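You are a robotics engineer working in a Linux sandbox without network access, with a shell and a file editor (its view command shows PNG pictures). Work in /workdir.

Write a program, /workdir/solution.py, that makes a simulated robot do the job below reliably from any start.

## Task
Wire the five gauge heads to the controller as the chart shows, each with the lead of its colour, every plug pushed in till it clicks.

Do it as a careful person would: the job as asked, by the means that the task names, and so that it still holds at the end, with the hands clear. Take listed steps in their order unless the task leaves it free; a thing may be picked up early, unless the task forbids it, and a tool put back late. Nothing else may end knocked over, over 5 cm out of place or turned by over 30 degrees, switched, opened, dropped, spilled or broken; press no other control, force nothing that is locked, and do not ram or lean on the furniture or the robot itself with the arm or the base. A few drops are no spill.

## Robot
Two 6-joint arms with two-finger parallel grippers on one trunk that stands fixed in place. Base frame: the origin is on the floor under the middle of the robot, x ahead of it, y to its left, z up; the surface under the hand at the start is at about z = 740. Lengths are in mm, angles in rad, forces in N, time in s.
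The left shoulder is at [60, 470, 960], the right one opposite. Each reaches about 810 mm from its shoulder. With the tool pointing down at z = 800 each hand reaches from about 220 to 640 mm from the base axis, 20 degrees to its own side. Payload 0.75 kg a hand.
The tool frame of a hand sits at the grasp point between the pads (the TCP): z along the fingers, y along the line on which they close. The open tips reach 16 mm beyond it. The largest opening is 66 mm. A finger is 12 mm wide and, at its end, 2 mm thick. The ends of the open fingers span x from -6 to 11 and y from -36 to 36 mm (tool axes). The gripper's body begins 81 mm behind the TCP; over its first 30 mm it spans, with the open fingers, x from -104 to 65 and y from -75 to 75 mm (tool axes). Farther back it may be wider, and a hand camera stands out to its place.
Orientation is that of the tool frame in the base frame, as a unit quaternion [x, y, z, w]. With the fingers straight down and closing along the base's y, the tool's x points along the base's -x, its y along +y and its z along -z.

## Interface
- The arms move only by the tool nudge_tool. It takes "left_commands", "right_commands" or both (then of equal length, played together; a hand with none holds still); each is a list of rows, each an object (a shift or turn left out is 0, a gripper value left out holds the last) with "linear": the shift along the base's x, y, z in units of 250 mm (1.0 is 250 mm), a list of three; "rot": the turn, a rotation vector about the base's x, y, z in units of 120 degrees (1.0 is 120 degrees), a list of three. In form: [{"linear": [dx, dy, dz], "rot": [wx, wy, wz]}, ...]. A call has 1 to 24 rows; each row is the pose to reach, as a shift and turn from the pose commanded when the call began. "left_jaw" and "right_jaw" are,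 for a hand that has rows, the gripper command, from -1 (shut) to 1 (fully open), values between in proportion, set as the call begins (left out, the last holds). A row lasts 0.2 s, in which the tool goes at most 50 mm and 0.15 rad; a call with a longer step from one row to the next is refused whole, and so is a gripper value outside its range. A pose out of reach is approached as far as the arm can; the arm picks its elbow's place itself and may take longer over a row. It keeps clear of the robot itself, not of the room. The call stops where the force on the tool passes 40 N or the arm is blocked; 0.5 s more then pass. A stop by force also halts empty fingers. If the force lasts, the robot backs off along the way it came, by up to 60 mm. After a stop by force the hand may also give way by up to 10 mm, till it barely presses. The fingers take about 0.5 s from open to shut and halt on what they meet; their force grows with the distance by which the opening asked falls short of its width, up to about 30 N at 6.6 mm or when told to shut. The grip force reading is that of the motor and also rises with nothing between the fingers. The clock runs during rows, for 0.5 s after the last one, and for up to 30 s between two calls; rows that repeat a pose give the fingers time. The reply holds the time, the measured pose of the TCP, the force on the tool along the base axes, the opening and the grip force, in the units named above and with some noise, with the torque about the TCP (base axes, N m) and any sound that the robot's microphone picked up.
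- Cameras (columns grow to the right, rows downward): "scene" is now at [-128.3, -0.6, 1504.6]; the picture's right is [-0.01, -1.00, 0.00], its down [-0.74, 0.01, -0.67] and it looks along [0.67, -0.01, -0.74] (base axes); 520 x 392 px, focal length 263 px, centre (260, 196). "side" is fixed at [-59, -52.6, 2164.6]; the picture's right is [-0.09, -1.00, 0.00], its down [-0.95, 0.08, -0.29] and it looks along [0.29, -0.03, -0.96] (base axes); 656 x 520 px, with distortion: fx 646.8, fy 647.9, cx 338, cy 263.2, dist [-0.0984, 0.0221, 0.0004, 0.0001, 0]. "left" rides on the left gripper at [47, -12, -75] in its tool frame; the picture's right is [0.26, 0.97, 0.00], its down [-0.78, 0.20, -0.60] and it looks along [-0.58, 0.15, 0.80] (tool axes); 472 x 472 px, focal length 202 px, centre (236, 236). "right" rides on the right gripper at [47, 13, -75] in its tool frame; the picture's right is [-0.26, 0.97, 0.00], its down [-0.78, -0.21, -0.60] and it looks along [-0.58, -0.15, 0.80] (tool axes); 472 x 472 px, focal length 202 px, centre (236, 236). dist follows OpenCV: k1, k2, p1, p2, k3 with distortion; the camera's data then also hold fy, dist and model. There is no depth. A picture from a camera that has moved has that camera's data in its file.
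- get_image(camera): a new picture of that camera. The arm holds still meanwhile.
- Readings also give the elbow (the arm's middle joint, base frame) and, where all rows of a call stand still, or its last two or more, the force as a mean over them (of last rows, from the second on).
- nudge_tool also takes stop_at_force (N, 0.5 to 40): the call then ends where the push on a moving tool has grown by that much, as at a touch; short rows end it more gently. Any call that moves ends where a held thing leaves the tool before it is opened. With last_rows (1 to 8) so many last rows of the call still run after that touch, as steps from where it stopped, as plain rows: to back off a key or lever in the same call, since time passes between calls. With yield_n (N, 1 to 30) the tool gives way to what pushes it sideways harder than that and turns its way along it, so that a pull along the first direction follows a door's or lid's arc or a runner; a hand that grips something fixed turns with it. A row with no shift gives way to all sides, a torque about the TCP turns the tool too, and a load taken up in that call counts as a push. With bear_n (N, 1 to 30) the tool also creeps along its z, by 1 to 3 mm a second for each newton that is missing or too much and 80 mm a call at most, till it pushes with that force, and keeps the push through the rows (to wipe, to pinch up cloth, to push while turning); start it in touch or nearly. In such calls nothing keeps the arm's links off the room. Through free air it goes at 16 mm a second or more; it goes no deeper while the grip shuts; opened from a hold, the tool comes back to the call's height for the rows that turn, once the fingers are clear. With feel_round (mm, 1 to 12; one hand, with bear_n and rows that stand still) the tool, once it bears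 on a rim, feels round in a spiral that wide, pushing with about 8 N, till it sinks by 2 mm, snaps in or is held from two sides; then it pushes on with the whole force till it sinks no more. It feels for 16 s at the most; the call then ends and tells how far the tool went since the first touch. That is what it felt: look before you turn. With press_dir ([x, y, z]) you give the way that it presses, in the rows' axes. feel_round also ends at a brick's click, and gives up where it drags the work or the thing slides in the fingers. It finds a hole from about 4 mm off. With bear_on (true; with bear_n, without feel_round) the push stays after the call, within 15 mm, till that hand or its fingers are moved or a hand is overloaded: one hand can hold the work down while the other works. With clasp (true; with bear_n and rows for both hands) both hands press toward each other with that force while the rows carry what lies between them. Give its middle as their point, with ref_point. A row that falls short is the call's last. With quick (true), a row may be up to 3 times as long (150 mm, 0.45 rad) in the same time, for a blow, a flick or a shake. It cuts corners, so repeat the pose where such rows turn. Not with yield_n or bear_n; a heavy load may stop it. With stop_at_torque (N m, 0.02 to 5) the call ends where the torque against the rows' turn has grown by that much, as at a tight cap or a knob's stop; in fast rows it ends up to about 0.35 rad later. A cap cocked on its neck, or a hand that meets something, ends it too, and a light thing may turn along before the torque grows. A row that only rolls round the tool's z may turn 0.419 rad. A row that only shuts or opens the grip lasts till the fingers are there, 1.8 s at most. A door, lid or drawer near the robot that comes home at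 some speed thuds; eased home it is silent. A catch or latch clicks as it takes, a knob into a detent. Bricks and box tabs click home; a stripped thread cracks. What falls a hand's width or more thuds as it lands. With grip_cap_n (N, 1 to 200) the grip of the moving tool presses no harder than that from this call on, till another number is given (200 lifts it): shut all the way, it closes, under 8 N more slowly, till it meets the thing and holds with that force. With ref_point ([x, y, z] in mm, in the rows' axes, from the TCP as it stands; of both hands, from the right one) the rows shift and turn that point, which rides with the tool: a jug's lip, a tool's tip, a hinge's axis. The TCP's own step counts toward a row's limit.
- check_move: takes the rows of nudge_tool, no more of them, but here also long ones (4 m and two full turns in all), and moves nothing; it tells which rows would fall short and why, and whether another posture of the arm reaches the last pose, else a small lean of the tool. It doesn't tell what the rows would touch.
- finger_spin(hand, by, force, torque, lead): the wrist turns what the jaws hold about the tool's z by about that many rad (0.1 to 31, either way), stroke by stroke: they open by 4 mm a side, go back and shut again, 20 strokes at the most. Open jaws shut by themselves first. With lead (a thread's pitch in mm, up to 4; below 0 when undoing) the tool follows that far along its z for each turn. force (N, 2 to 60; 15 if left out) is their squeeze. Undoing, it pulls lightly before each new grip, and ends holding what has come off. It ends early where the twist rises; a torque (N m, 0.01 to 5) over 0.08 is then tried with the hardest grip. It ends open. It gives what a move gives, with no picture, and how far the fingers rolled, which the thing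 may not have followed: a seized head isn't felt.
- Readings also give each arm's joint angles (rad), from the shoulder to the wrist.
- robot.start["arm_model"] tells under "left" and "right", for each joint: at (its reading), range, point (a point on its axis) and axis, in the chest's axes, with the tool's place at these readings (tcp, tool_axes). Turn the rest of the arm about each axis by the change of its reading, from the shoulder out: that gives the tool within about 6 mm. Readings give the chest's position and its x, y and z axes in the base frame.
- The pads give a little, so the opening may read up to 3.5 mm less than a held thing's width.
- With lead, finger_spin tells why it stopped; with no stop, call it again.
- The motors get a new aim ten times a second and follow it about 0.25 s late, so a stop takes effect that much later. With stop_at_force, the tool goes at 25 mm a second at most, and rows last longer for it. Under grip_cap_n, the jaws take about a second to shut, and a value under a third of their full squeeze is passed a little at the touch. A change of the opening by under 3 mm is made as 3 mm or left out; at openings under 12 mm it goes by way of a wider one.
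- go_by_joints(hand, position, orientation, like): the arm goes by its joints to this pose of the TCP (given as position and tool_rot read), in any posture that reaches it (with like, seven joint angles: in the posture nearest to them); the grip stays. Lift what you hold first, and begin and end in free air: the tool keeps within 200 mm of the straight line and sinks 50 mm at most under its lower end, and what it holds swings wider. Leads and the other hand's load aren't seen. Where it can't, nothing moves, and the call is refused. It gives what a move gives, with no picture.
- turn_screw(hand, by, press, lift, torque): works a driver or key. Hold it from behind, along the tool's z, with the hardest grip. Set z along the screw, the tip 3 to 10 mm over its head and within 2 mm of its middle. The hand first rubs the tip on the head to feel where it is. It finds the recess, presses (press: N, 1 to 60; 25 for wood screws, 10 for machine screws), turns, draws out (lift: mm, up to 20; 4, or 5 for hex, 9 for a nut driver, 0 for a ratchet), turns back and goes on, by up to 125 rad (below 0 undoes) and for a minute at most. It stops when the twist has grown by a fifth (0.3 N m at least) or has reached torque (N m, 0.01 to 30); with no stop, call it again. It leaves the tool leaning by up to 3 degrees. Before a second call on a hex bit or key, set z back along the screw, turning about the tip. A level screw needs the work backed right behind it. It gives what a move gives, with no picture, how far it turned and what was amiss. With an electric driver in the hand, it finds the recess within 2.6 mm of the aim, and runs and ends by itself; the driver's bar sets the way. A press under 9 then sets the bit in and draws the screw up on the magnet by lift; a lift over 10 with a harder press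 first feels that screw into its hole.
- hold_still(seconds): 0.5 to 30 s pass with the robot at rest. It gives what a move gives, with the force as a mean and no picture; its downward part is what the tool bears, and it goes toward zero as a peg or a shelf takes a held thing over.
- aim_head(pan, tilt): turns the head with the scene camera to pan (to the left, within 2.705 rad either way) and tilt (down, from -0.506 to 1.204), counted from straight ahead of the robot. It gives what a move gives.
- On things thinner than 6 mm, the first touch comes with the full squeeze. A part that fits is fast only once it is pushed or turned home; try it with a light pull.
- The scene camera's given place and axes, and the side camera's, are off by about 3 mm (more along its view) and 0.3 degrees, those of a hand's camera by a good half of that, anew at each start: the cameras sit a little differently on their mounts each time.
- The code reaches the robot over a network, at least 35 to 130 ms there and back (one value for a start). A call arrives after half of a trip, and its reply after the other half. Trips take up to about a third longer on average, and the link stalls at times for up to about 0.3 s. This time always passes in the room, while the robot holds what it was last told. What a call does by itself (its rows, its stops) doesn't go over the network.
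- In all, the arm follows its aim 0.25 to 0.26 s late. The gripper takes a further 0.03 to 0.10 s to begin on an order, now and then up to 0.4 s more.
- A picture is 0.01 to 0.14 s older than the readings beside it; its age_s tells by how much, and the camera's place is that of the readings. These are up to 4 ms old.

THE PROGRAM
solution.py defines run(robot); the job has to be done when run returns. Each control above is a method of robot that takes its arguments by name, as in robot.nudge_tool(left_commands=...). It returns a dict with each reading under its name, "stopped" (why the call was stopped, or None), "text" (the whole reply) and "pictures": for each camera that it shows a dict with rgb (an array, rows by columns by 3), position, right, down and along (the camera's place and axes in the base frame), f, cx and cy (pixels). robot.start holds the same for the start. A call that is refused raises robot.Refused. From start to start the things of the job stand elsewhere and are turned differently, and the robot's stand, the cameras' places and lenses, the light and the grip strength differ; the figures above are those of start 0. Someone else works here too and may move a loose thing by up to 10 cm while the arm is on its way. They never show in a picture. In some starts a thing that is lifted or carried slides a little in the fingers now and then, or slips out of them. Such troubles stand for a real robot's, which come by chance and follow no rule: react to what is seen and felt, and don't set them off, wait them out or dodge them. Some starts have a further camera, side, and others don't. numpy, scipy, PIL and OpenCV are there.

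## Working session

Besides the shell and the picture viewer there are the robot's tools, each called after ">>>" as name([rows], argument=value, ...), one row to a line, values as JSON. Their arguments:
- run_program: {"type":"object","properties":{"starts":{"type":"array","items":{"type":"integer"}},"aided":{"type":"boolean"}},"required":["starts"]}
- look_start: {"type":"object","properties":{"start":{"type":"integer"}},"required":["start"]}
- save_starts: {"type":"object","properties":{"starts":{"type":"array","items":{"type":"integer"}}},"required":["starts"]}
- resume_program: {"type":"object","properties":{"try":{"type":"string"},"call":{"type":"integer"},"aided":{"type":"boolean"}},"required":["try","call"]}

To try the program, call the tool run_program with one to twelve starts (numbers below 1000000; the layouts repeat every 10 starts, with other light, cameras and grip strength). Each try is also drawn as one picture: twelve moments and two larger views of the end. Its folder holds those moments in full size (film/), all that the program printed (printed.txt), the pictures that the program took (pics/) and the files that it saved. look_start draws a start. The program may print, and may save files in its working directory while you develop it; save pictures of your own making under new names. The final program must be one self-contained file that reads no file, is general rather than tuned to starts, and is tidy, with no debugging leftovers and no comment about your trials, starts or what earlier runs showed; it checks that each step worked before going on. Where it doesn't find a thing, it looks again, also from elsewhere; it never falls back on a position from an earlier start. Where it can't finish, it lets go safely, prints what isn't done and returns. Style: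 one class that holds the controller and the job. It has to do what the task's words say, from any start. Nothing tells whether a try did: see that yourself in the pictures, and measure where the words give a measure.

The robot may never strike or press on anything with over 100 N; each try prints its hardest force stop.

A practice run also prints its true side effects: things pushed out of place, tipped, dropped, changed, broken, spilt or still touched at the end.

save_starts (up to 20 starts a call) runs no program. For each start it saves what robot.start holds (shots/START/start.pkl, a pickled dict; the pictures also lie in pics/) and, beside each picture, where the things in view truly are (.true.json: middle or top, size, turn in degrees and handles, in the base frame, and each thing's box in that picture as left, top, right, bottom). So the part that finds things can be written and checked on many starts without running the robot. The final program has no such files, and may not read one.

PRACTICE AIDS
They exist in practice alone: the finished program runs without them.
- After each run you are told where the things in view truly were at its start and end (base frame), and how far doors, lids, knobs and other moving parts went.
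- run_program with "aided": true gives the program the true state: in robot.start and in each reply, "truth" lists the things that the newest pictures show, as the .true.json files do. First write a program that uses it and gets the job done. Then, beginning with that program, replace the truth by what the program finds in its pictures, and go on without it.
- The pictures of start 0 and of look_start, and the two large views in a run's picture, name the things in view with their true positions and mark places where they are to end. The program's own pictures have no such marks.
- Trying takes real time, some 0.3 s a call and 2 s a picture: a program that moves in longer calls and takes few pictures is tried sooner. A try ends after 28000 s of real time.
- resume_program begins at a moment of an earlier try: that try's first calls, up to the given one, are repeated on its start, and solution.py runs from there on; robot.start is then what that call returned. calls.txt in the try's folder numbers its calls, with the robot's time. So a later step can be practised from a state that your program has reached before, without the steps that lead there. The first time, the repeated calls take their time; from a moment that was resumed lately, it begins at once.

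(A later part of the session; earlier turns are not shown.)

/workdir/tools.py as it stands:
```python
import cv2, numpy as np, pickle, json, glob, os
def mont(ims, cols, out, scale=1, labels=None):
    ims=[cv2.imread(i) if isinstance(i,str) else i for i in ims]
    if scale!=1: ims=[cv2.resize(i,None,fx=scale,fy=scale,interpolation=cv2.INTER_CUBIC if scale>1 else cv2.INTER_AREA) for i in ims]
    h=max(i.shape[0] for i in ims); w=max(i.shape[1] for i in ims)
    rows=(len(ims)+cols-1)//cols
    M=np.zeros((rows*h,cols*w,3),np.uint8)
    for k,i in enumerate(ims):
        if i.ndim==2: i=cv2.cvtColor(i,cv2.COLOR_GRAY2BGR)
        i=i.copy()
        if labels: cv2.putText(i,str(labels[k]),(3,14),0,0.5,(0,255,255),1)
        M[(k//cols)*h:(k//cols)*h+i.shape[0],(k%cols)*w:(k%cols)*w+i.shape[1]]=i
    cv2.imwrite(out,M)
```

View /workdir/tmp/a.png

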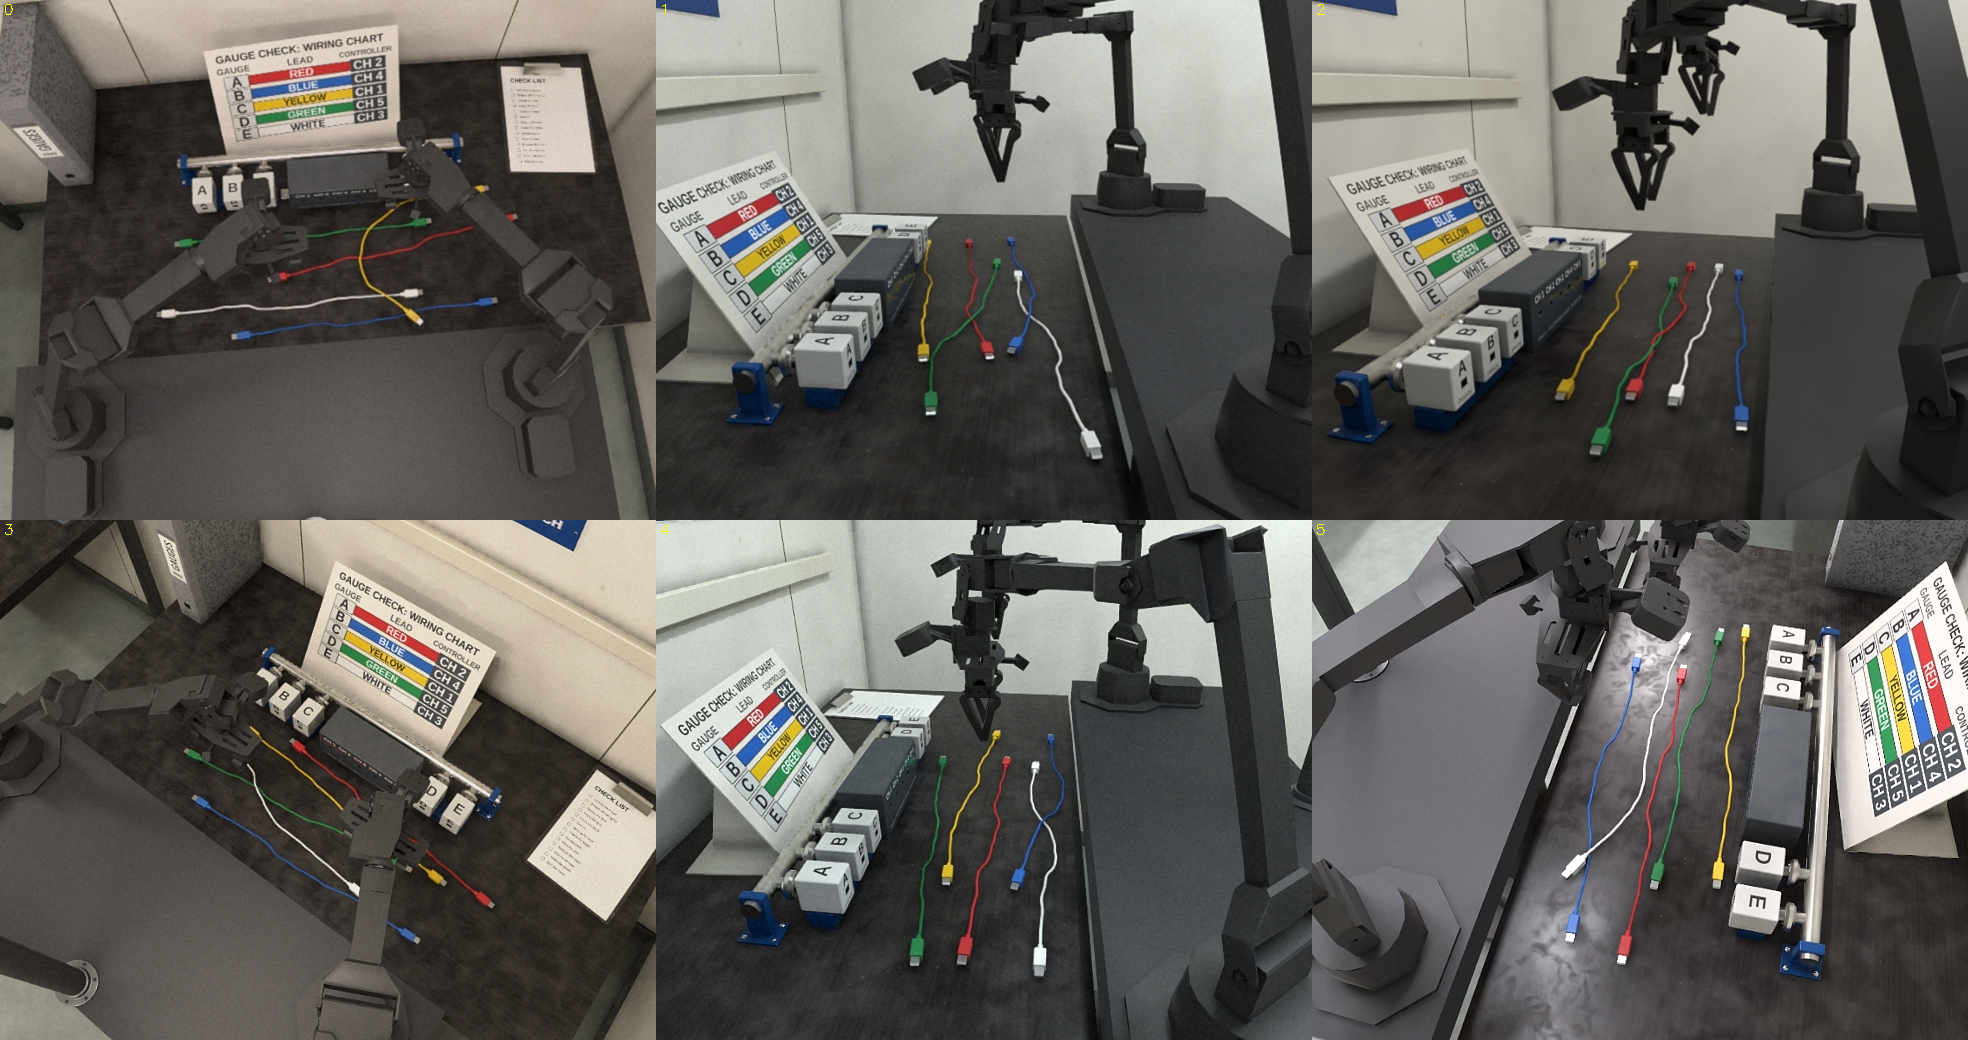

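View /workdir/tmp/b.png

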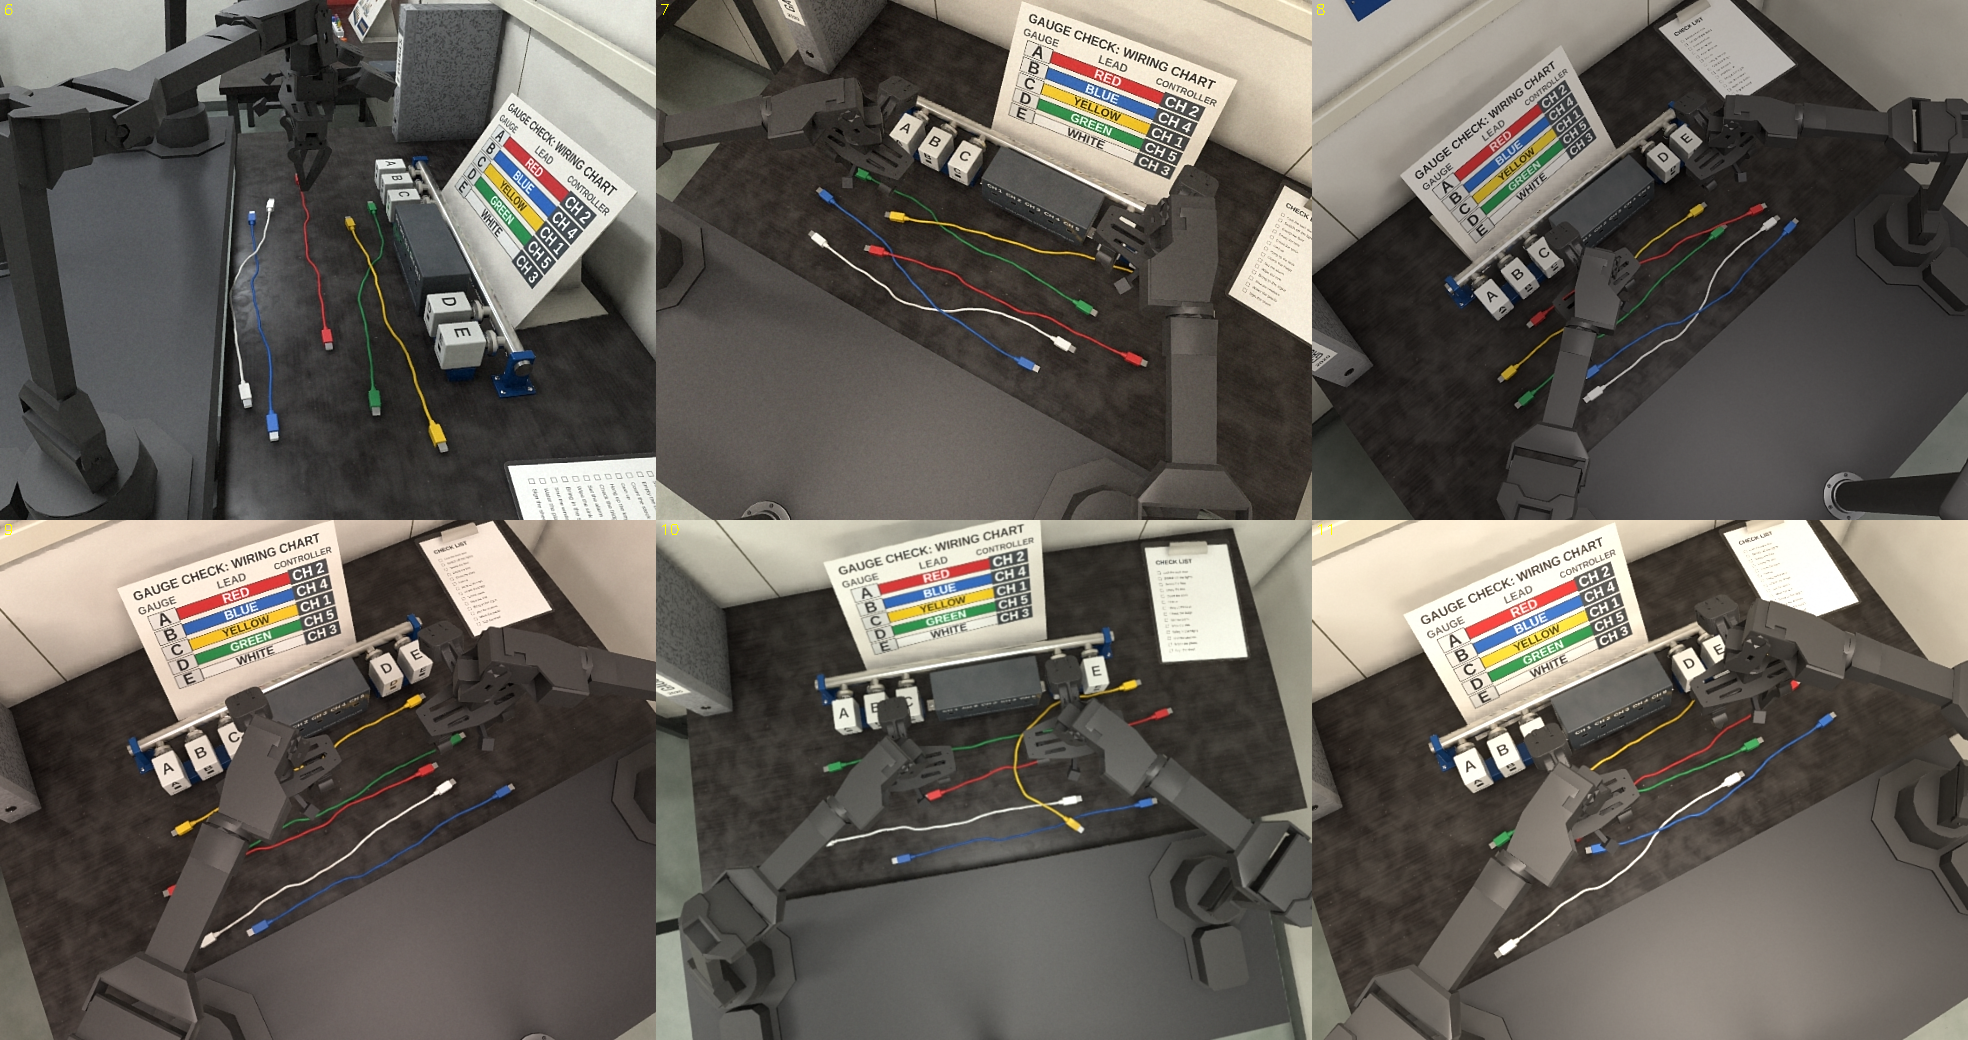

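View /workdir/tmp/c.png

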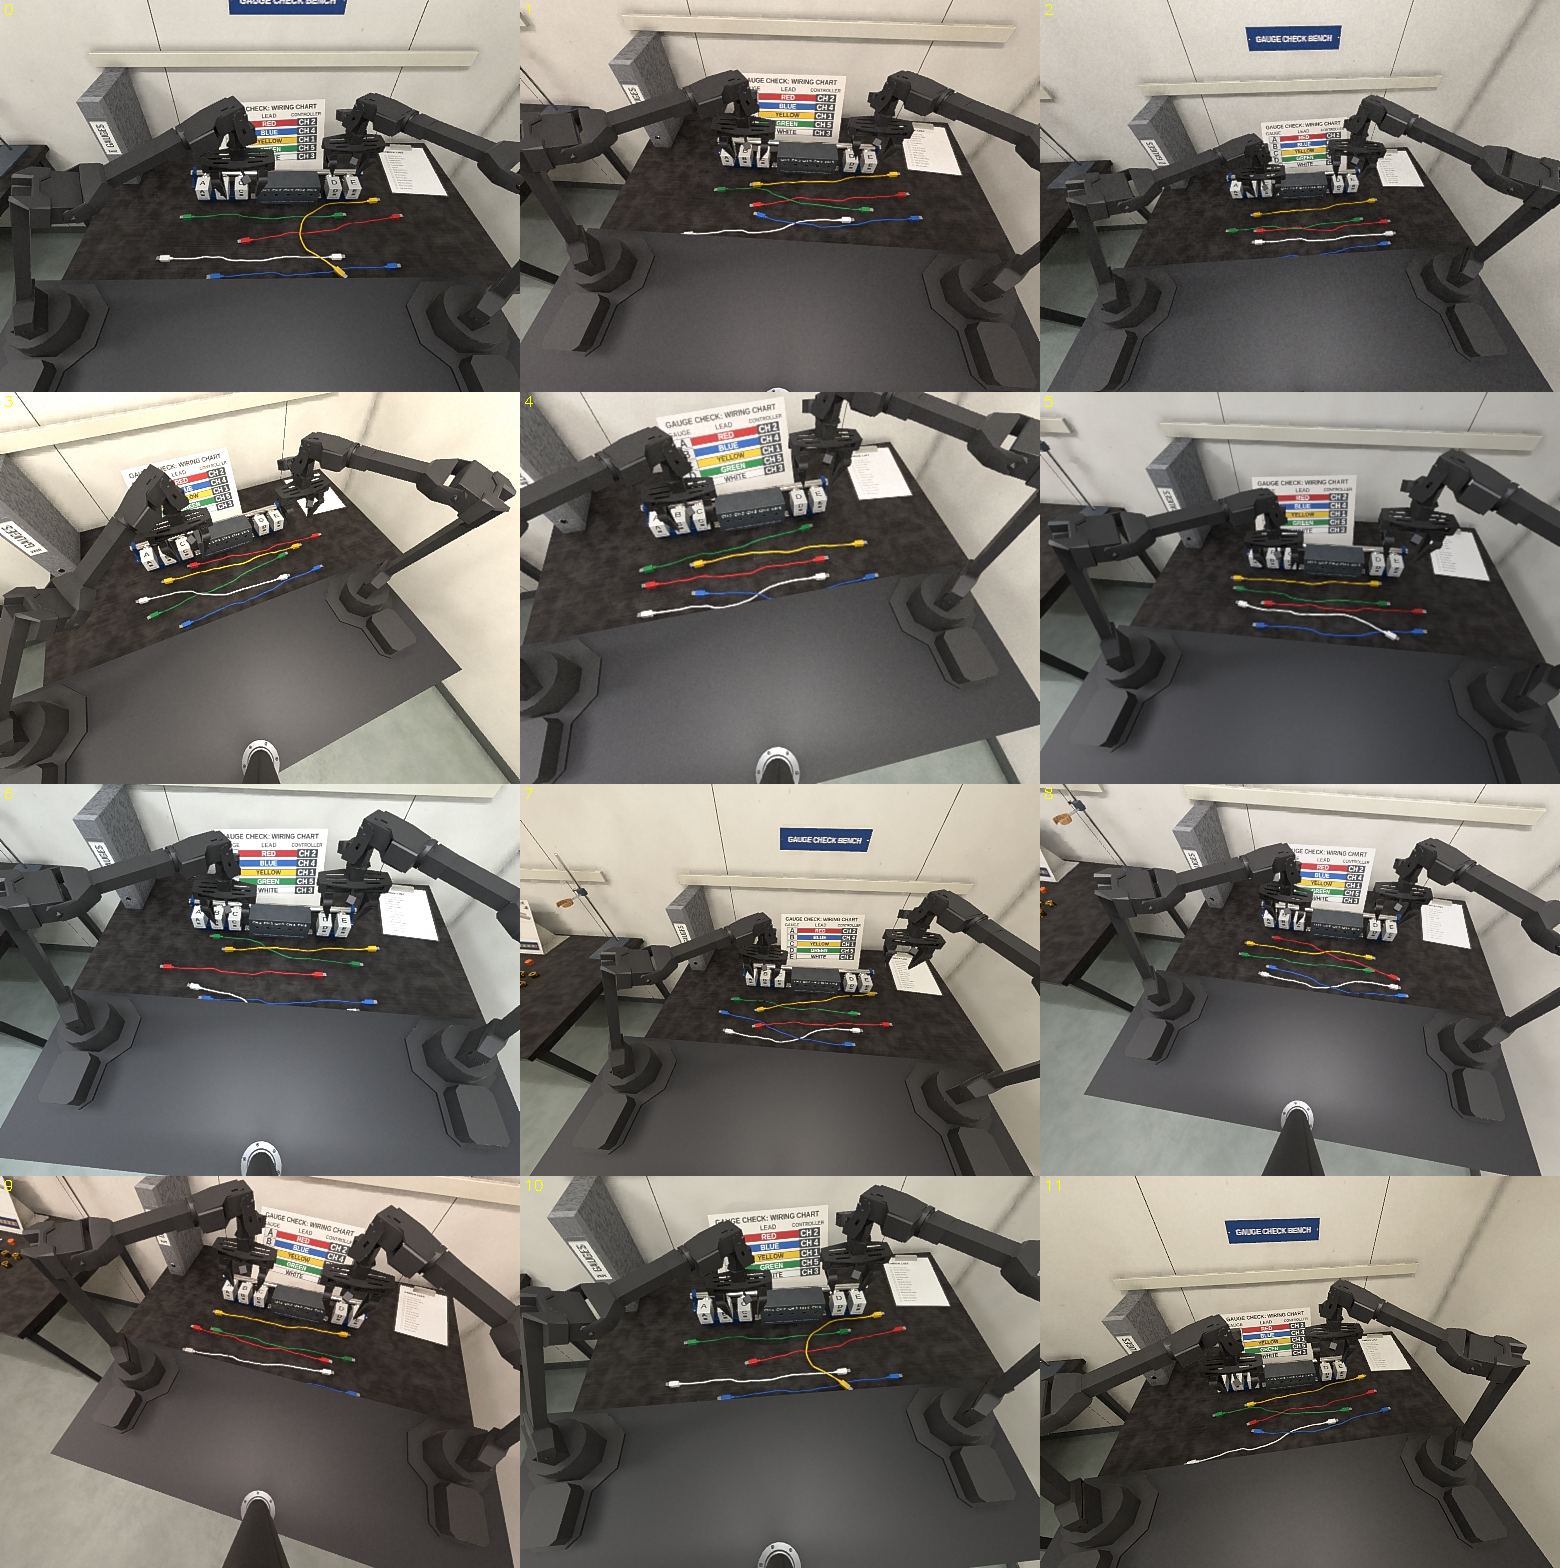

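```bash
cd /workdir; python3 -c "
from tools import *
a=cv2.imread('shots/2/pics/000_side.png')[200:480,0:480]
b=cv2.imread('shots/1/pics/000_side.png')[200:480,40:520]
mont([a,b],1,'tmp/a.png',3)
mont([f'shots/{i}/pics/000_{c}.png' for i in range(0,6) for c in ['left','right']],4,'tmp/b.png')
import json
for i in range(20):
    d=json.load(open(f'shots/{i}/pics/000_side.true.json'))
    s=pickle.load(open(f'shots/{i}/start.pkl','rb'))
    names=set()
    th={}
    for c in ['side','scene','left','right']:
        for t in json.load(open(f'shots/{i}/pics/000_{c}.true.json'))['things']:
            th[(t['name'],tuple(t['centre']))]=t
    print(i,s['head pan, tilt'],s['pictures']['scene']['position'],s['pictures']['scene']['f'],s['pictures']['left']['f'],s['left_position'],s['right_position'])
    if i<11:
      print('   ',' | '.join(f\"{t['name'].split()[0]} {[int(v) for v in t['centre']]} {t['yaw']:.0f} {t['tilt']}\" for k,t in sorted(th.items()) if 'lead' not in t['name']))
"

```

```text
0 [-0.007, 0.84] [-1.2830e+02 -6.0000e-01  1.5046e+03] 263.2 201.7 [287.4, 38.9, 1060.8] [403.2, -244.5, 1017.3]
    blue [224, 132, 747] 3 90 | blue [254, -420, 747] -177 90 | green [452, 257, 747] 5 90 | green [456, -295, 747] -176 90 | red [351, 44, 747] 10 90 | red [448, -501, 747] -170 90 | white [287, 299, 747] 0 90 | white [288, -254, 747] -180 90 | wiring [749, -55, 873] -86 0 | yellow [235, -250, 750] 134 82 | yellow [527, -442, 747] -173 90
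1 [0.07, 0.956] [-134.9    5.  1495.9] 241.5 201.7 [331.4, 124.4, 1027.8] [362.3, -209.5, 1016.7]
    blue [307, 98, 747] -15 90 | blue [332, -449, 747] -172 90 | green [357, -280, 747] 179 90 | green [411, 262, 747] 10 90 | red [350, 118, 747] 13 90 | red [434, -427, 747] -171 90 | white [216, 334, 747] 10 90 | white [310, -207, 747] -178 90 | yellow [445, 131, 747] 9 90 | yellow [535, -415, 747] -171 90
2 [-0.065, 0.855] [-129.3   -5.  1503.4] 203.8 201.7 [342.1, 90.8, 990.9] [308.1, -175.6, 1089.2]
    blue [205, 178, 747] 4 90 | blue [245, -374, 747] -176 90 | green [352, 257, 747] 4 90 | green [370, -293, 747] -175 90 | red [343, 139, 747] 1 90 | red [351, -411, 747] -178 90 | white [289, 141, 747] 0 90 | white [291, -412, 747] -180 90 | yellow [429, 158, 747] 5 90 | yellow [475, -393, 747] -175 90
3 [-0.403, 1.018] [-143.9  -26.9 1491.6] 226.9 201.7 [290.2, -12.2, 1039.4] [304.1, -345.5, 1031.4]
    blue [245, 90, 747] 3 90 | blue [276, -462, 747] -177 90 | green [326, 188, 747] 7 90 | green [393, -361, 747] -173 90 | red [436, -550, 747] 174 90 | red [492, 0, 747] -6 90 | white [290, -317, 747] 176 90 | white [405, 217, 747] -5 90 | yellow [416, -439, 747] 176 90 | yellow [456, 112, 747] -4 90
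4 [-0.211, 1.066] [-143.   -13.7 1488.3] 265.8 201.7 [339.9, 98.2, 991.6] [358.3, -216.5, 1053.5]
    blue [231, -395, 747] -177 90 | blue [282, 145, 747] -11 90 | green [408, 305, 747] 6 90 | green [474, -244, 747] -173 90 | red [331, -256, 747] 179 90 | red [345, 297, 747] -1 90 | white [245, 305, 747] -1 90 | white [265, -239, 747] 176 90 | yellow [367, -406, 747] 174 90 | yellow [395, 144, 747] 5 90
5 [0.098, 0.916] [-132.7    7.4 1498.9] 241.3 201.7 [334.9, 115.4, 992.8] [296.9, -193.6, 1102.5]
    blue [263, 187, 747] 3 90 | blue [290, -362, 747] -175 90 | green [396, -253, 747] 178 90 | green [414, 298, 747] -3 90 | red [357, 175, 747] 2 90 | red [374, -378, 747] -179 90 | white [266, -267, 747] 152 88 | white [346, 270, 747] -12 90 | yellow [467, 321, 747] 2 90 | yellow [490, -231, 747] -178 90
6 [0.084, 1.026] [-139.2    5.7 1491. ] 245.8 201.7 [328.7, 131.7, 1015.4] [321.1, -149.5, 1063.7]
    blue [222, 223, 747] 0 90 | blue [253, -328, 747] -176 90 | green [407, -302, 747] 175 90 | green [496, 235, 747] 3 90 | red [337, 389, 747] 1 90 | red [350, -164, 747] -179 90 | white [214, -266, 747] -170 90 | white [264, 272, 747] -8 90 | yellow [437, 177, 747] 6 90 | yellow [486, -374, 747] -175 90
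7 [0.08, 0.815] [-127.3    6.3 1506.7] 198.0 201.7 [341.1, 94.6, 1024.2] [364.1, -326.1, 1093.5]
    blue [253, -240, 747] -178 90 | blue [361, 298, 747] -10 90 | green [405, -289, 747] 176 90 | green [441, 261, 747] 1 90 | red [308, 135, 748] 14 88 | red [359, -416, 747] -176 90 | white [271, 254, 747] -8 90 | white [320, -283, 747] 178 90 | yellow [392, 139, 747] 18 88 | yellow [530, -396, 747] -169 90
8 [0.145, 1.061] [-142.     9.5 1488.5] 201.7 201.7 [332.6, 122.4, 1017.9] [367.5, -199.8, 1036.1]
    blue [254, -351, 747] -175 90 | blue [306, 194, 747] -6 90 | green [354, 332, 747] 0 90 | green [356, -222, 747] 179 90 | red [336, -326, 749] 166 82 | red [470, 206, 747] -1 90 | white [267, 218, 747] -5 90 | white [291, -325, 747] 175 90 | yellow [420, 325, 747] 0 90 | yellow [426, -224, 747] 174 90
9 [0.284, 1.098] [-146.2   17.8 1486.3] 215.5 201.7 [303.6, 183.0, 1071.0] [280.3, -74.6, 1074.0]
    blue [207, 321, 747] 2 90 | blue [225, -232, 747] -178 90 | green [357, 350, 747] 1 90 | green [369, -202, 747] -179 90 | red [338, -116, 747] 179 90 | red [345, 437, 747] -3 90 | white [230, 420, 747] 6 90 | white [288, -130, 747] -174 90 | yellow [451, 378, 747] 4 90 | yellow [487, -173, 747] -176 90
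10 [-0.091, 1.037] [-139.9   -6.  1490.2] 259.1 201.7 [351.4, 43.2, 990.9] [355.7, -219.8, 1046.8]
    blue [224, 132, 747] 3 90 | blue [254, -421, 747] -177 90 | green [452, 256, 747] 5 90 | green [456, -295, 747] -176 90 | red [351, 44, 747] 10 90 | red [448, -501, 747] -170 90 | white [287, 299, 747] 0 90 | white [288, -254, 747] -180 90 | wiring [749, -55, 873] -86 0 | yellow [235, -250, 750] 134 82 | yellow [527, -442, 747] -173 90
11 [-0.145, 0.799] [-127.2  -11.5 1508. ] 208.6 201.7 [268.5, 110.2, 1068.1] [315.1, -162.2, 1097.8]
12 [0.026, 0.939] [-133.7    2.  1497.1] 230.1 201.7 [338.2, 105.4, 1023.5] [359.2, -215.6, 1033.5]
13 [-0.175, 0.834] [-129.3  -13.7 1505.1] 234.2 201.7 [351.0, 45.5, 990.8] [314.3, -324.9, 1117.6]
14 [-0.182, 1.021] [-139.8  -12.4 1491.4] 260.6 201.7 [274.8, 92.6, 1059.2] [298.6, -190.9, 1107.2]
15 [0.108, 0.85] [-129.3    8.5 1503.9] 245.5 201.7 [333.4, 120.2, 1030.2] [324.5, -142.5, 1059.7]
16 [-0.044, 0.948] [-134.2   -3.2 1496.5] 247.7 201.7 [314.1, 164.3, 1098.3] [263.8, -120.6, 1087.0]
17 [-0.026, 1.051] [-140.6   -1.8 1489.4] 195.3 201.7 [280.7, 73.4, 1060.2] [377.1, -310.2, 1065.5]
18 [0.117, 0.998] [-137.6    8.2 1493. ] 226.7 201.7 [341.3, 95.5, 1028.9] [351.3, -226.5, 1048.7]
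19 [0.353, 0.88] [-135.    26.5 1501.6] 200.2 201.7 [364.6, 205.6, 1039.9] [348.6, -61.2, 1029.5]
```

View /workdir/tmp/a.png

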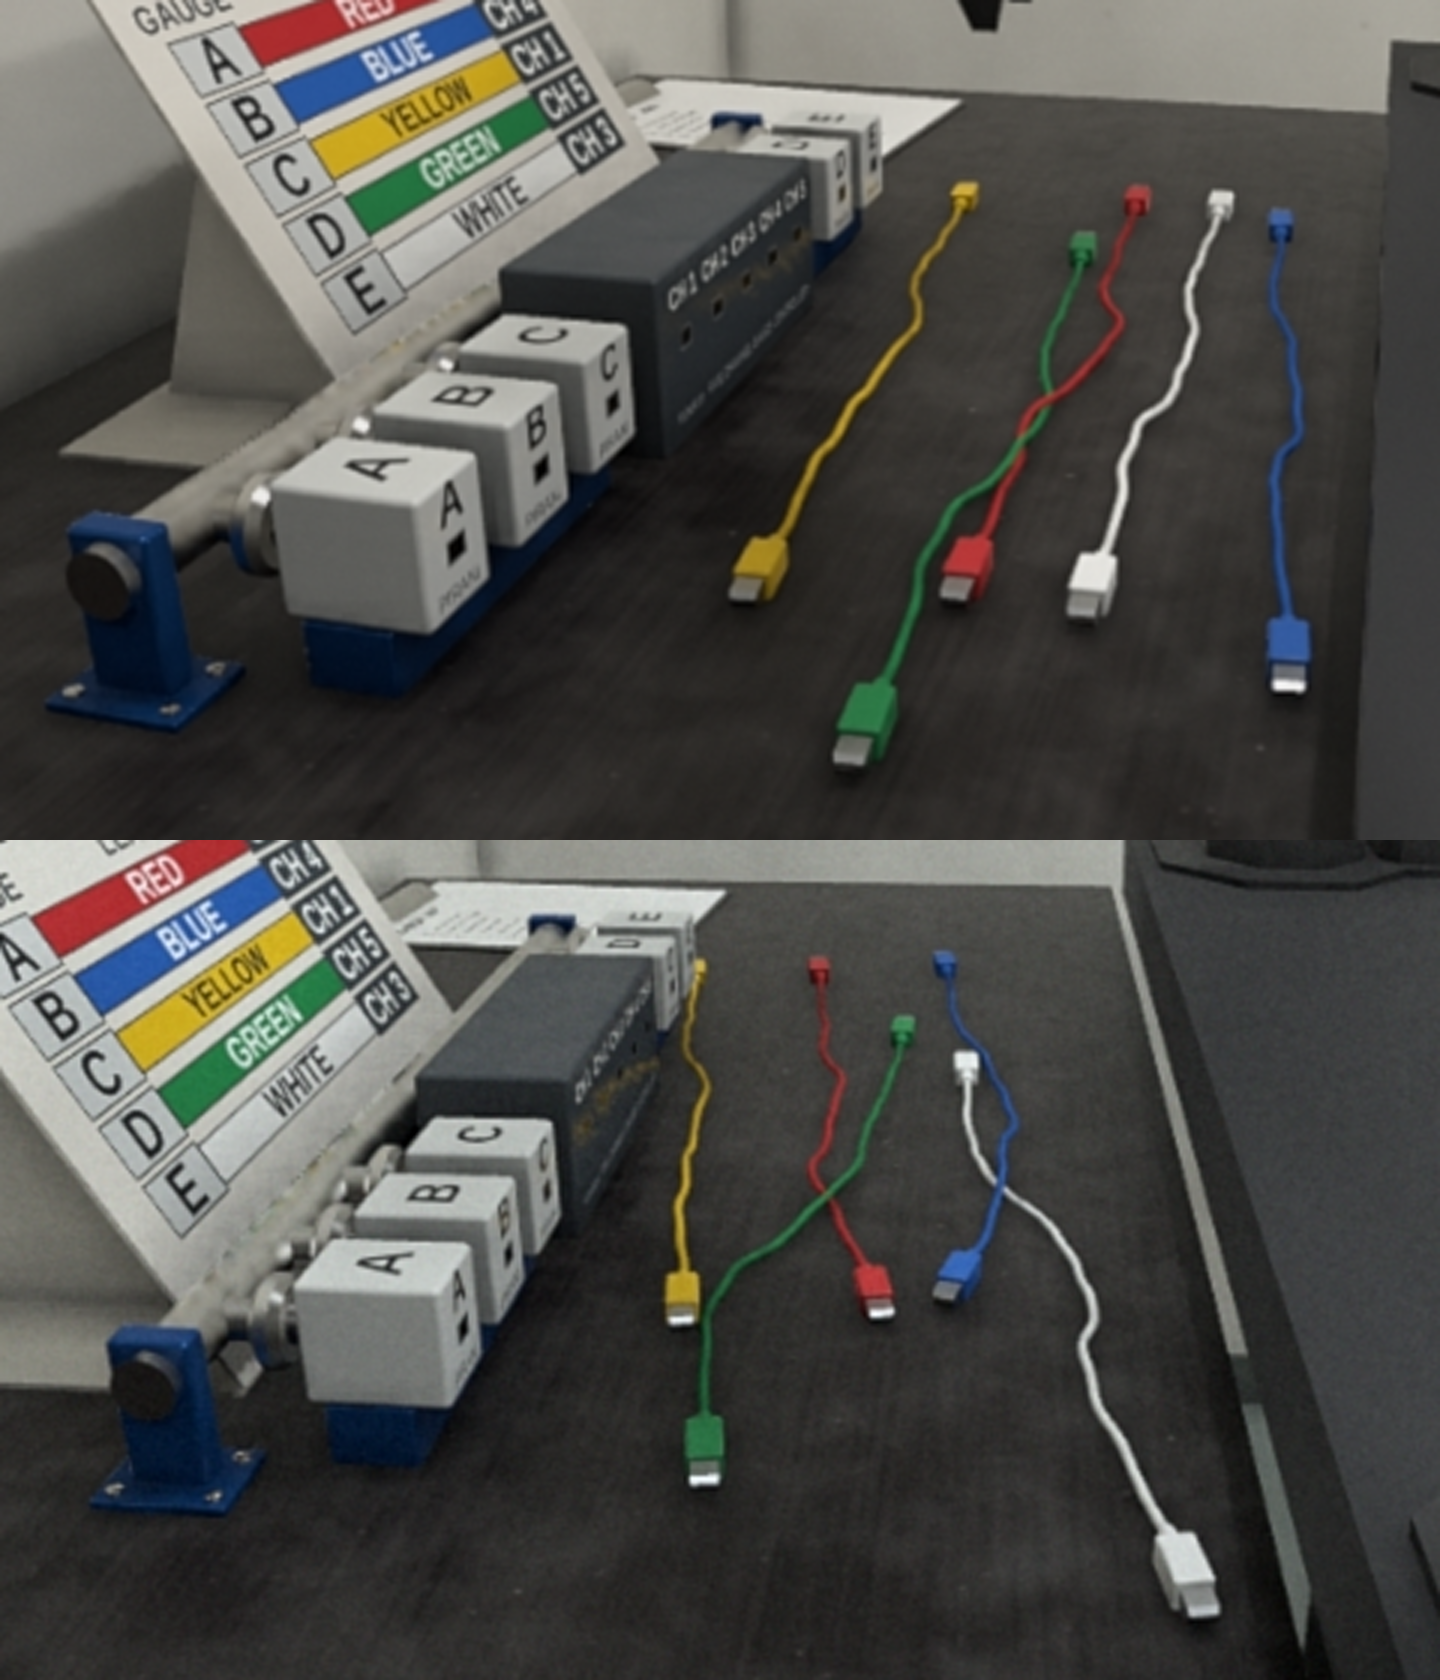

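View /workdir/tmp/b.png

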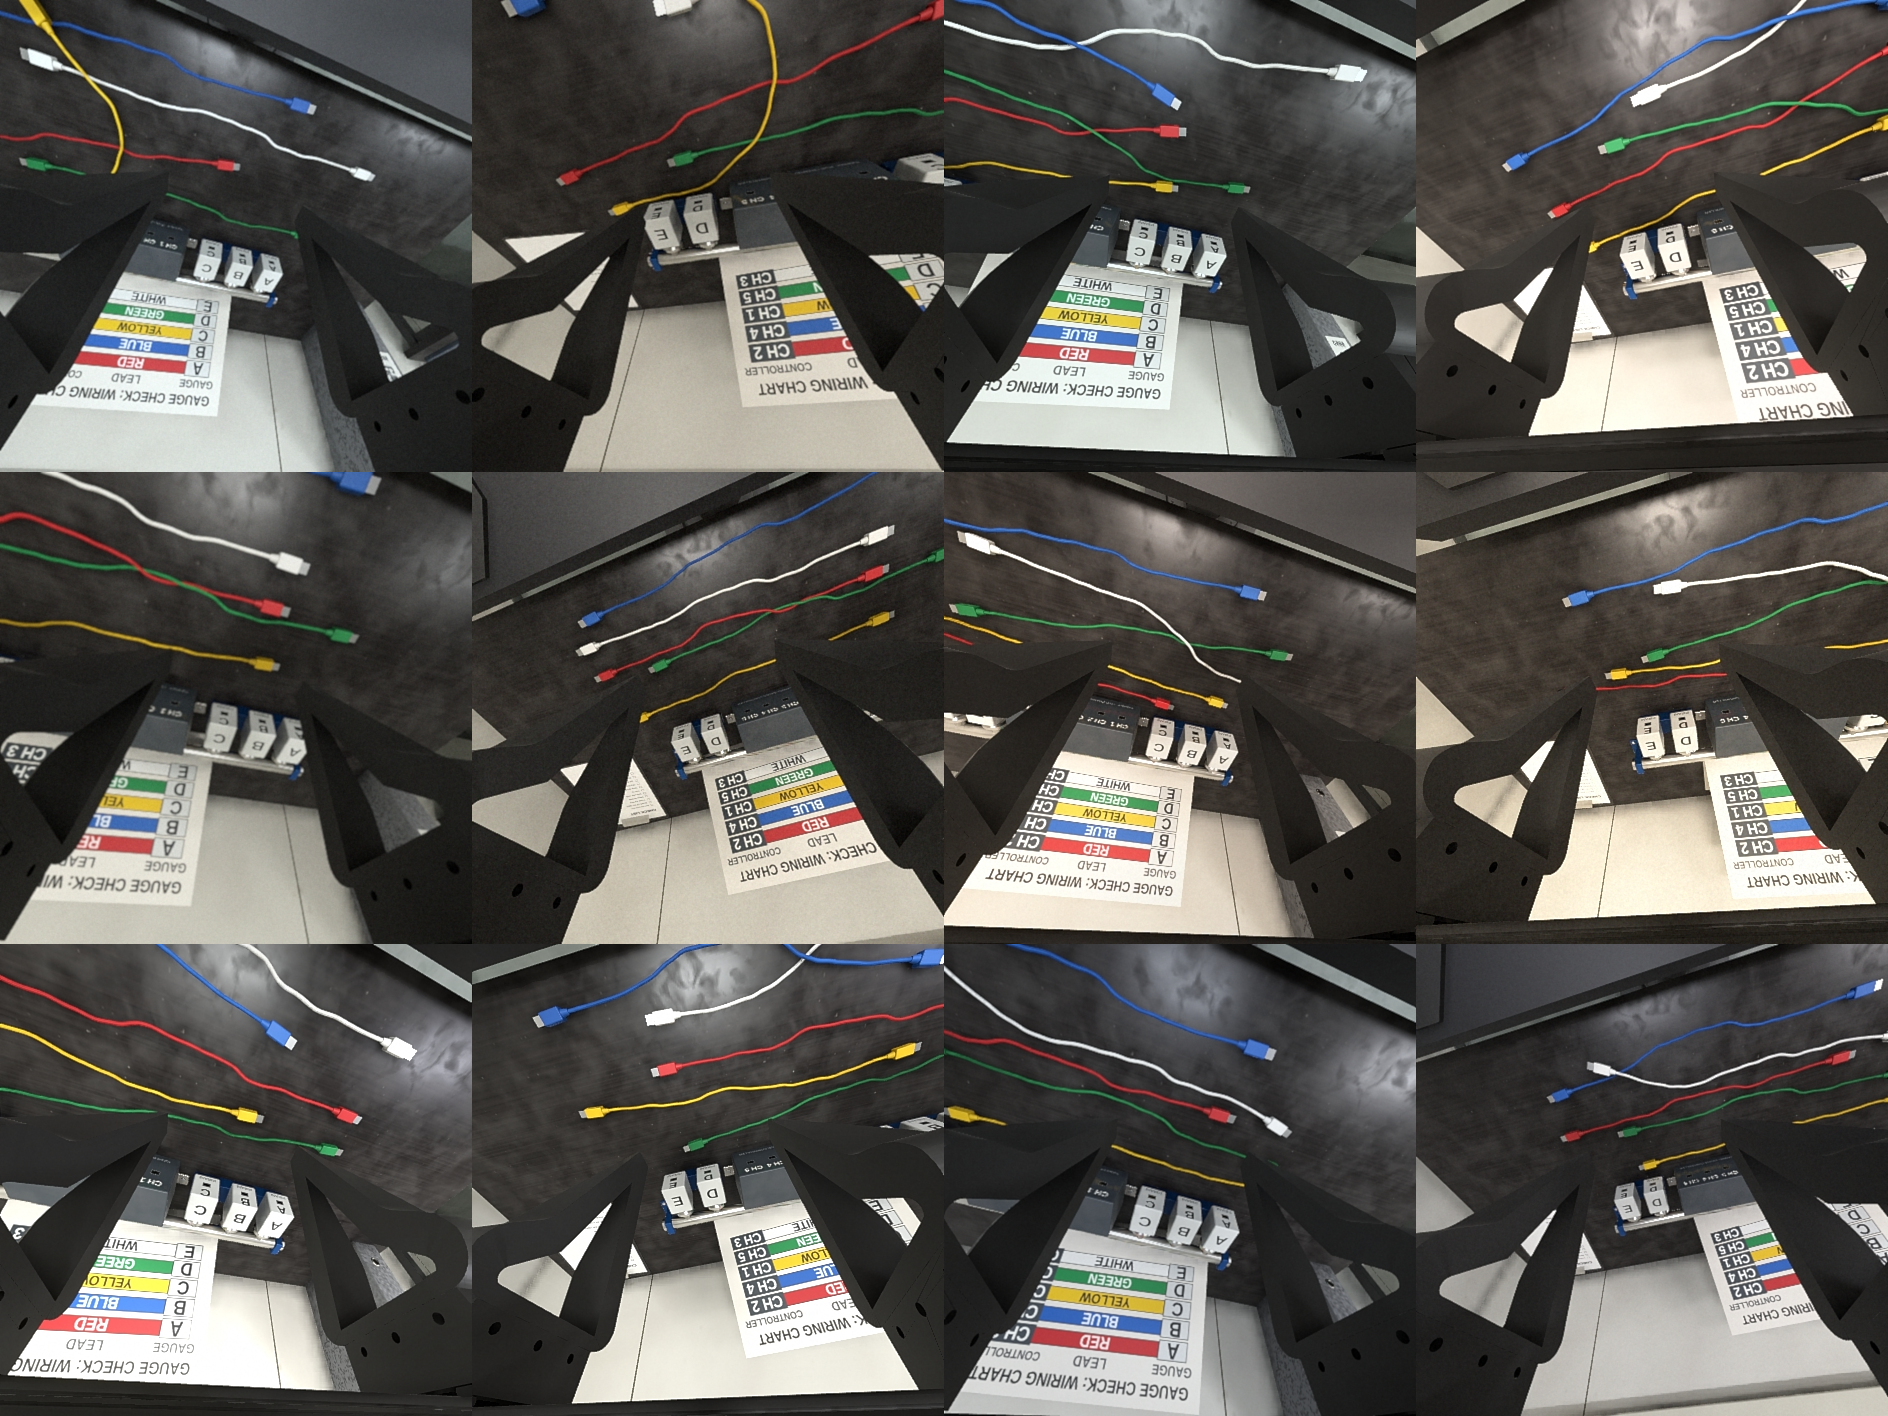

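```bash
cd /workdir; cat > lib.py <<'E'
import numpy as np, time, pickle, cv2
from scipy.spatial.transform import Rotation as Rot
DOWN=np.array([[-1.,0,0],[0,1,0],[0,0,-1]])
def orient(yaw,tilt=0.):
    return Rot.from_euler('z',yaw,degrees=True).as_matrix()@Rot.from_euler('y',-tilt,degrees=True).as_matrix()@DOWN
class Dev:
    def __init__(s,robot):
        s.r=robot; s.last=robot.start; s.log=[]
        s.cmd={h:s.pose(h) for h in('left','right')}
    def pose(s,h):
        return np.array(s.last[h+'_position'],float),Rot.from_quat(s.last[h+'_tool_rot']).as_matrix()
    def rows(s,h,p,R,step=40,hold=0,n=None):
        p0,R0=s.cmd[h]
        d=np.array(p)-p0; w=Rot.from_matrix(R@R0.T).as_rotvec()
        n=n or max(1,int(np.ceil(max(np.linalg.norm(d)/step,np.linalg.norm(w)/0.14))))
        rows=[{'linear':list(d*(k+1)/n/250),'rot':list(w*(k+1)/n/np.radians(120))} for k in range(n)]
        return rows+[rows[-1]]*hold
    def go(s,h,p,R,jaw=None,step=40,hold=0,n=None,**kw):
        rows=s.rows(h,p,R,step,hold,n)
        if jaw is not None: kw[h+'_jaw']=jaw
        t=time.time()
        s.last=s.r.nudge_tool(**{h+'_commands':rows},**kw)
        s.cmd[h]=(np.array(p,float),R)
        q,Q=s.pose(h)
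        print(f"go {h} {np.round(p,1)} err {np.round(q-p,1)} rot {np.round(np.degrees(Rot.from_matrix(Q@R.T).as_rotvec()),1)} F {s.last[h+'_wrist_force']} w {s.last[h+'_grip_width']} clk {s.last['clock']} stop {s.last['stopped']} pics {list(s.last.get('pictures',{}))} dt {time.time()-t:.1f}")
        return s.last
    def pic(s,cam,tag=''):
        t=time.time()
        r=s.r.get_image(camera=cam)
        s.log.append((tag,cam,r,dict(s.last)))
        print('pic',cam,tag,f'{time.time()-t:.1f}')
        return r
    def save(s,name='log.pkl'):
        pickle.dump(s.log,open(name,'wb'))
E
cat > mk.sh <<'E'
cat lib.py $1 > solution.py
E
cat > e1.py <<'E'
def run(robot):
    d=Dev(robot)
    d.go('right',[380,-330,950],orient(0,0))
    print(d.last['text'])
    r=d.pic('scene'); print(r['text'], r.keys())
    for y in [150,90,30,-60]:
        d.go('left',[440,y,830],orient(0,30))
        d.pic('left')
    d.go('left',[480,90,800],orient(0,30)); d.pic('left')
    d.go('left',[480,-60,800],orient(0,30)); d.pic('left')
    d.go('left',[480,-60,800],orient(0,0)); d.pic('left')
    d.go('left',[380,250,950],orient(0,0))
    for y in [-300,-200,-100]:
        d.go('right',[460,y,830],orient(0,30))
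        d.pic('right')
    d.go('right',[490,-100,800],orient(0,30)); d.pic('right')
    d.pic('side'); d.pic('scene')
    d.go('right',[380,-300,830],orient(-90,30)); d.pic('right')
    d.go('right',[380,-300,830],orient(-90,0)); d.pic('right')
    d.save()
E
sh mk.sh e1.py
```

```text
(no output)
```

>>> run_program(starts=[0], aided=true)

```text
start 0: the program ran to its end; ended at 23 s after 31 calls; force stops 0; side effects: none; picture: runs/002_start0/film.png
truly, at the start (base frame, mm): red gauge lead middle [399.0, -228.0, 743.0]; red gauge plug middle [351.0, 44.0, 747.0], turned 10.0 degrees; red gauge plug middle [448.0, -501.0, 747.0], turned -170.0 degrees; blue gauge lead middle [239.0, -144.0, 743.0]; blue gauge plug middle [224.0, 132.0, 747.0], turned 3.0 degrees; blue gauge plug middle [254.0, -420.0, 747.0], turned -177.0 degrees; yellow gauge lead middle [428.0, -234.0, 746.0]; yellow gauge plug middle [235.0, -250.0, 750.0], turned 134.0 degrees; yellow gauge plug middle [527.0, -442.0, 747.0], turned -173.0 degrees; green gauge lead middle [456.0, -19.0, 743.0]; green gauge plug middle [452.0, 257.0, 747.0], turned 5.0 degrees; green gauge plug middle [456.0, -295.0, 747.0], turned -176.0 degrees; white gauge lead middle [288.0, 23.0, 743.0]; white gauge plug middle [287.0, 299.0, 747.0], turned 0.0 degrees; white gauge plug middle [288.0, -254.0, 747.0], turned -180.0 degrees; wiring chart middle [749.0, -55.0, 873.0], turned -86.0 degrees
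truly, at the end (base frame, mm): red gauge lead middle [399.0, -228.0, 743.0]; red gauge plug middle [351.0, 44.0, 747.0], turned 10.0 degrees; red gauge plug middle [448.0, -501.0, 747.0], turned -170.0 degrees; blue gauge lead middle [239.0, -144.0, 743.0]; blue gauge plug middle [224.0, 132.0, 747.0], turned 3.0 degrees; blue gauge plug middle [254.0, -420.0, 747.0], turned -177.0 degrees; yellow gauge lead middle [428.0, -234.0, 746.0]; yellow gauge plug middle [235.0, -250.0, 750.0], turned 134.0 degrees; yellow gauge plug middle [527.0, -442.0, 747.0], turned -173.0 degrees; green gauge lead middle [456.0, -19.0, 743.0]; green gauge plug middle [452.0, 257.0, 747.0], turned 5.0 degrees; green gauge plug middle [456.0, -295.0, 747.0], turned -176.0 degrees; white gauge lead middle [288.0, 23.0, 743.0]; white gauge plug middle [287.0, 299.0, 747.0], turned 0.0 degrees; white gauge plug middle [288.0, -254.0, 747.0], turned -180.0 degrees; wiring chart middle [749.0, -55.0, 873.0], turned -86.0 degrees
right_wrist_force: [14.4, 6.6, -0.1]
right_moment: [-0.17, 0.27, 0.0]
right_grip_width: 65.9
right_gripper_force: 0.2
right_joint angles: [0.415, 0.051, 0.0, 1.897, 0.002, 1.215, 0.414]
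right_elbow: [128.1, -440.1, 1257.1]
right joints allow a turn about the tool's z of: [2.618, -3.316]
chest position: [-0.1, 0.0, 960.1]
chest axes: [[1.0, 0.0, 0.0], [0.0, 1.0, 0.0], [0.0, 0.0, 1.0]]
head pan, tilt: [-0.007, 0.84]
pic scene  0.9
taken dict_keys(['stopped', 'text', 'taken', 'truth', 'pictures'])
go left [440 150 830] err [-2.6  0.2 10.5] rot [-0.8 -0.  -0.5] F [1.8, -4.1, 5.3] w 65.9 clk 3.5 stop None pics [] dt 3.2
pic left  1.1
go left [440  90 830] err [-2.8  6.7  5.2] rot [-0.6  0.1 -0.5] F [-10.2, 14.7, 1.6] w 65.9 clk 4.5 stop None pics [] dt 1.2
pic left  0.9
go left [440  30 830] err [-2.3  6.9  3. ] rot [-0.4  0.1 -0.5] F [-9.9, 17.3, 1.4] w 65.9 clk 5.5 stop None pics [] dt 1.6
pic left  1.0
go left [440 -60 830] err [-1.3  6.   1.3] rot [-0.1  0.1 -0.5] F [-14.4, 28.5, 0.8] w 65.9 clk 6.8 stop None pics [] dt 1.6
pic left  1.2
go left [480  90 800] err [ -6.8   6.7 -16.9] rot [ 1.2  1.6 -0.4] F [12.9, -16.0, -7.6] w 65.9 clk 8.2 stop None pics [] dt 2.0
pic left  0.9
go left [480 -60 800] err [-2.3 19.5  0.3] rot [-0.1  0.2 -0.4] F [-16.0, 28.2, 2.7] w 65.9 clk 9.6 stop None pics [] dt 2.0
pic left  0.9
go left [480 -60 800] err [-5.3 17.6 -1.1] rot [ -0.7 -28.8  -0.8] F [-5.5, 9.5, 1.4] w 65.9 clk 10.5 stop None pics [] dt 1.1
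pic left  0.8
go left [380 250 950] err [-2.2 12.8  0.7] rot [ -0.5 -28.2  -0.9] F [10.4, -10.4, -2.0] w 65.9 clk 13.0 stop None pics [] dt 2.6
go right [ 460 -300  830] err [-0.5 -1.6  9.2] rot [ 0.5 -0.4 -0.7] F [1.8, 1.3, 5.6] w 65.9 clk 14.4 stop None pics [] dt 2.7
pic right  1.0
go right [ 460 -200  830] err [-3.1 -4.1  4.2] rot [ 0.1 -0.3  0.3] F [-10.2, -9.9, 2.9] w 65.9 clk 15.6 stop None pics [] dt 1.6
pic right  0.9
go right [ 460 -100  830] err [-1.9 -4.5  2.7] rot [ 0.  -0.3  0. ] F [-9.4, -13.0, 3.0] w 65.9 clk 16.8 stop None pics [] dt 1.6
pic right  1.0
go right [ 490 -100  800] err [-3.5 -3.2  1.1] rot [-0.2  0.1 -0.1] F [-9.3, -9.5, 4.6] w 65.9 clk 18.0 stop None pics [] dt 1.1
pic right  0.9
pic side  1.0
pic scene  0.4
go right [ 380 -300  830] err [-3.4 -1.6 -6.7] rot [-2.4  1.2  0.8] F [11.5, 10.6, -7.4] w 65.9 clk 21.2 stop None pics [] dt 4.0
pic right  0.8
go right [ 380 -300  830] err [-3.8 -1.8 -5.7] rot [-2.6  1.5 -0. ] F [13.7, 6.8, -5.7] w 65.9 clk 22.7 stop None pics [] dt 1.5
pic right  0.9
```

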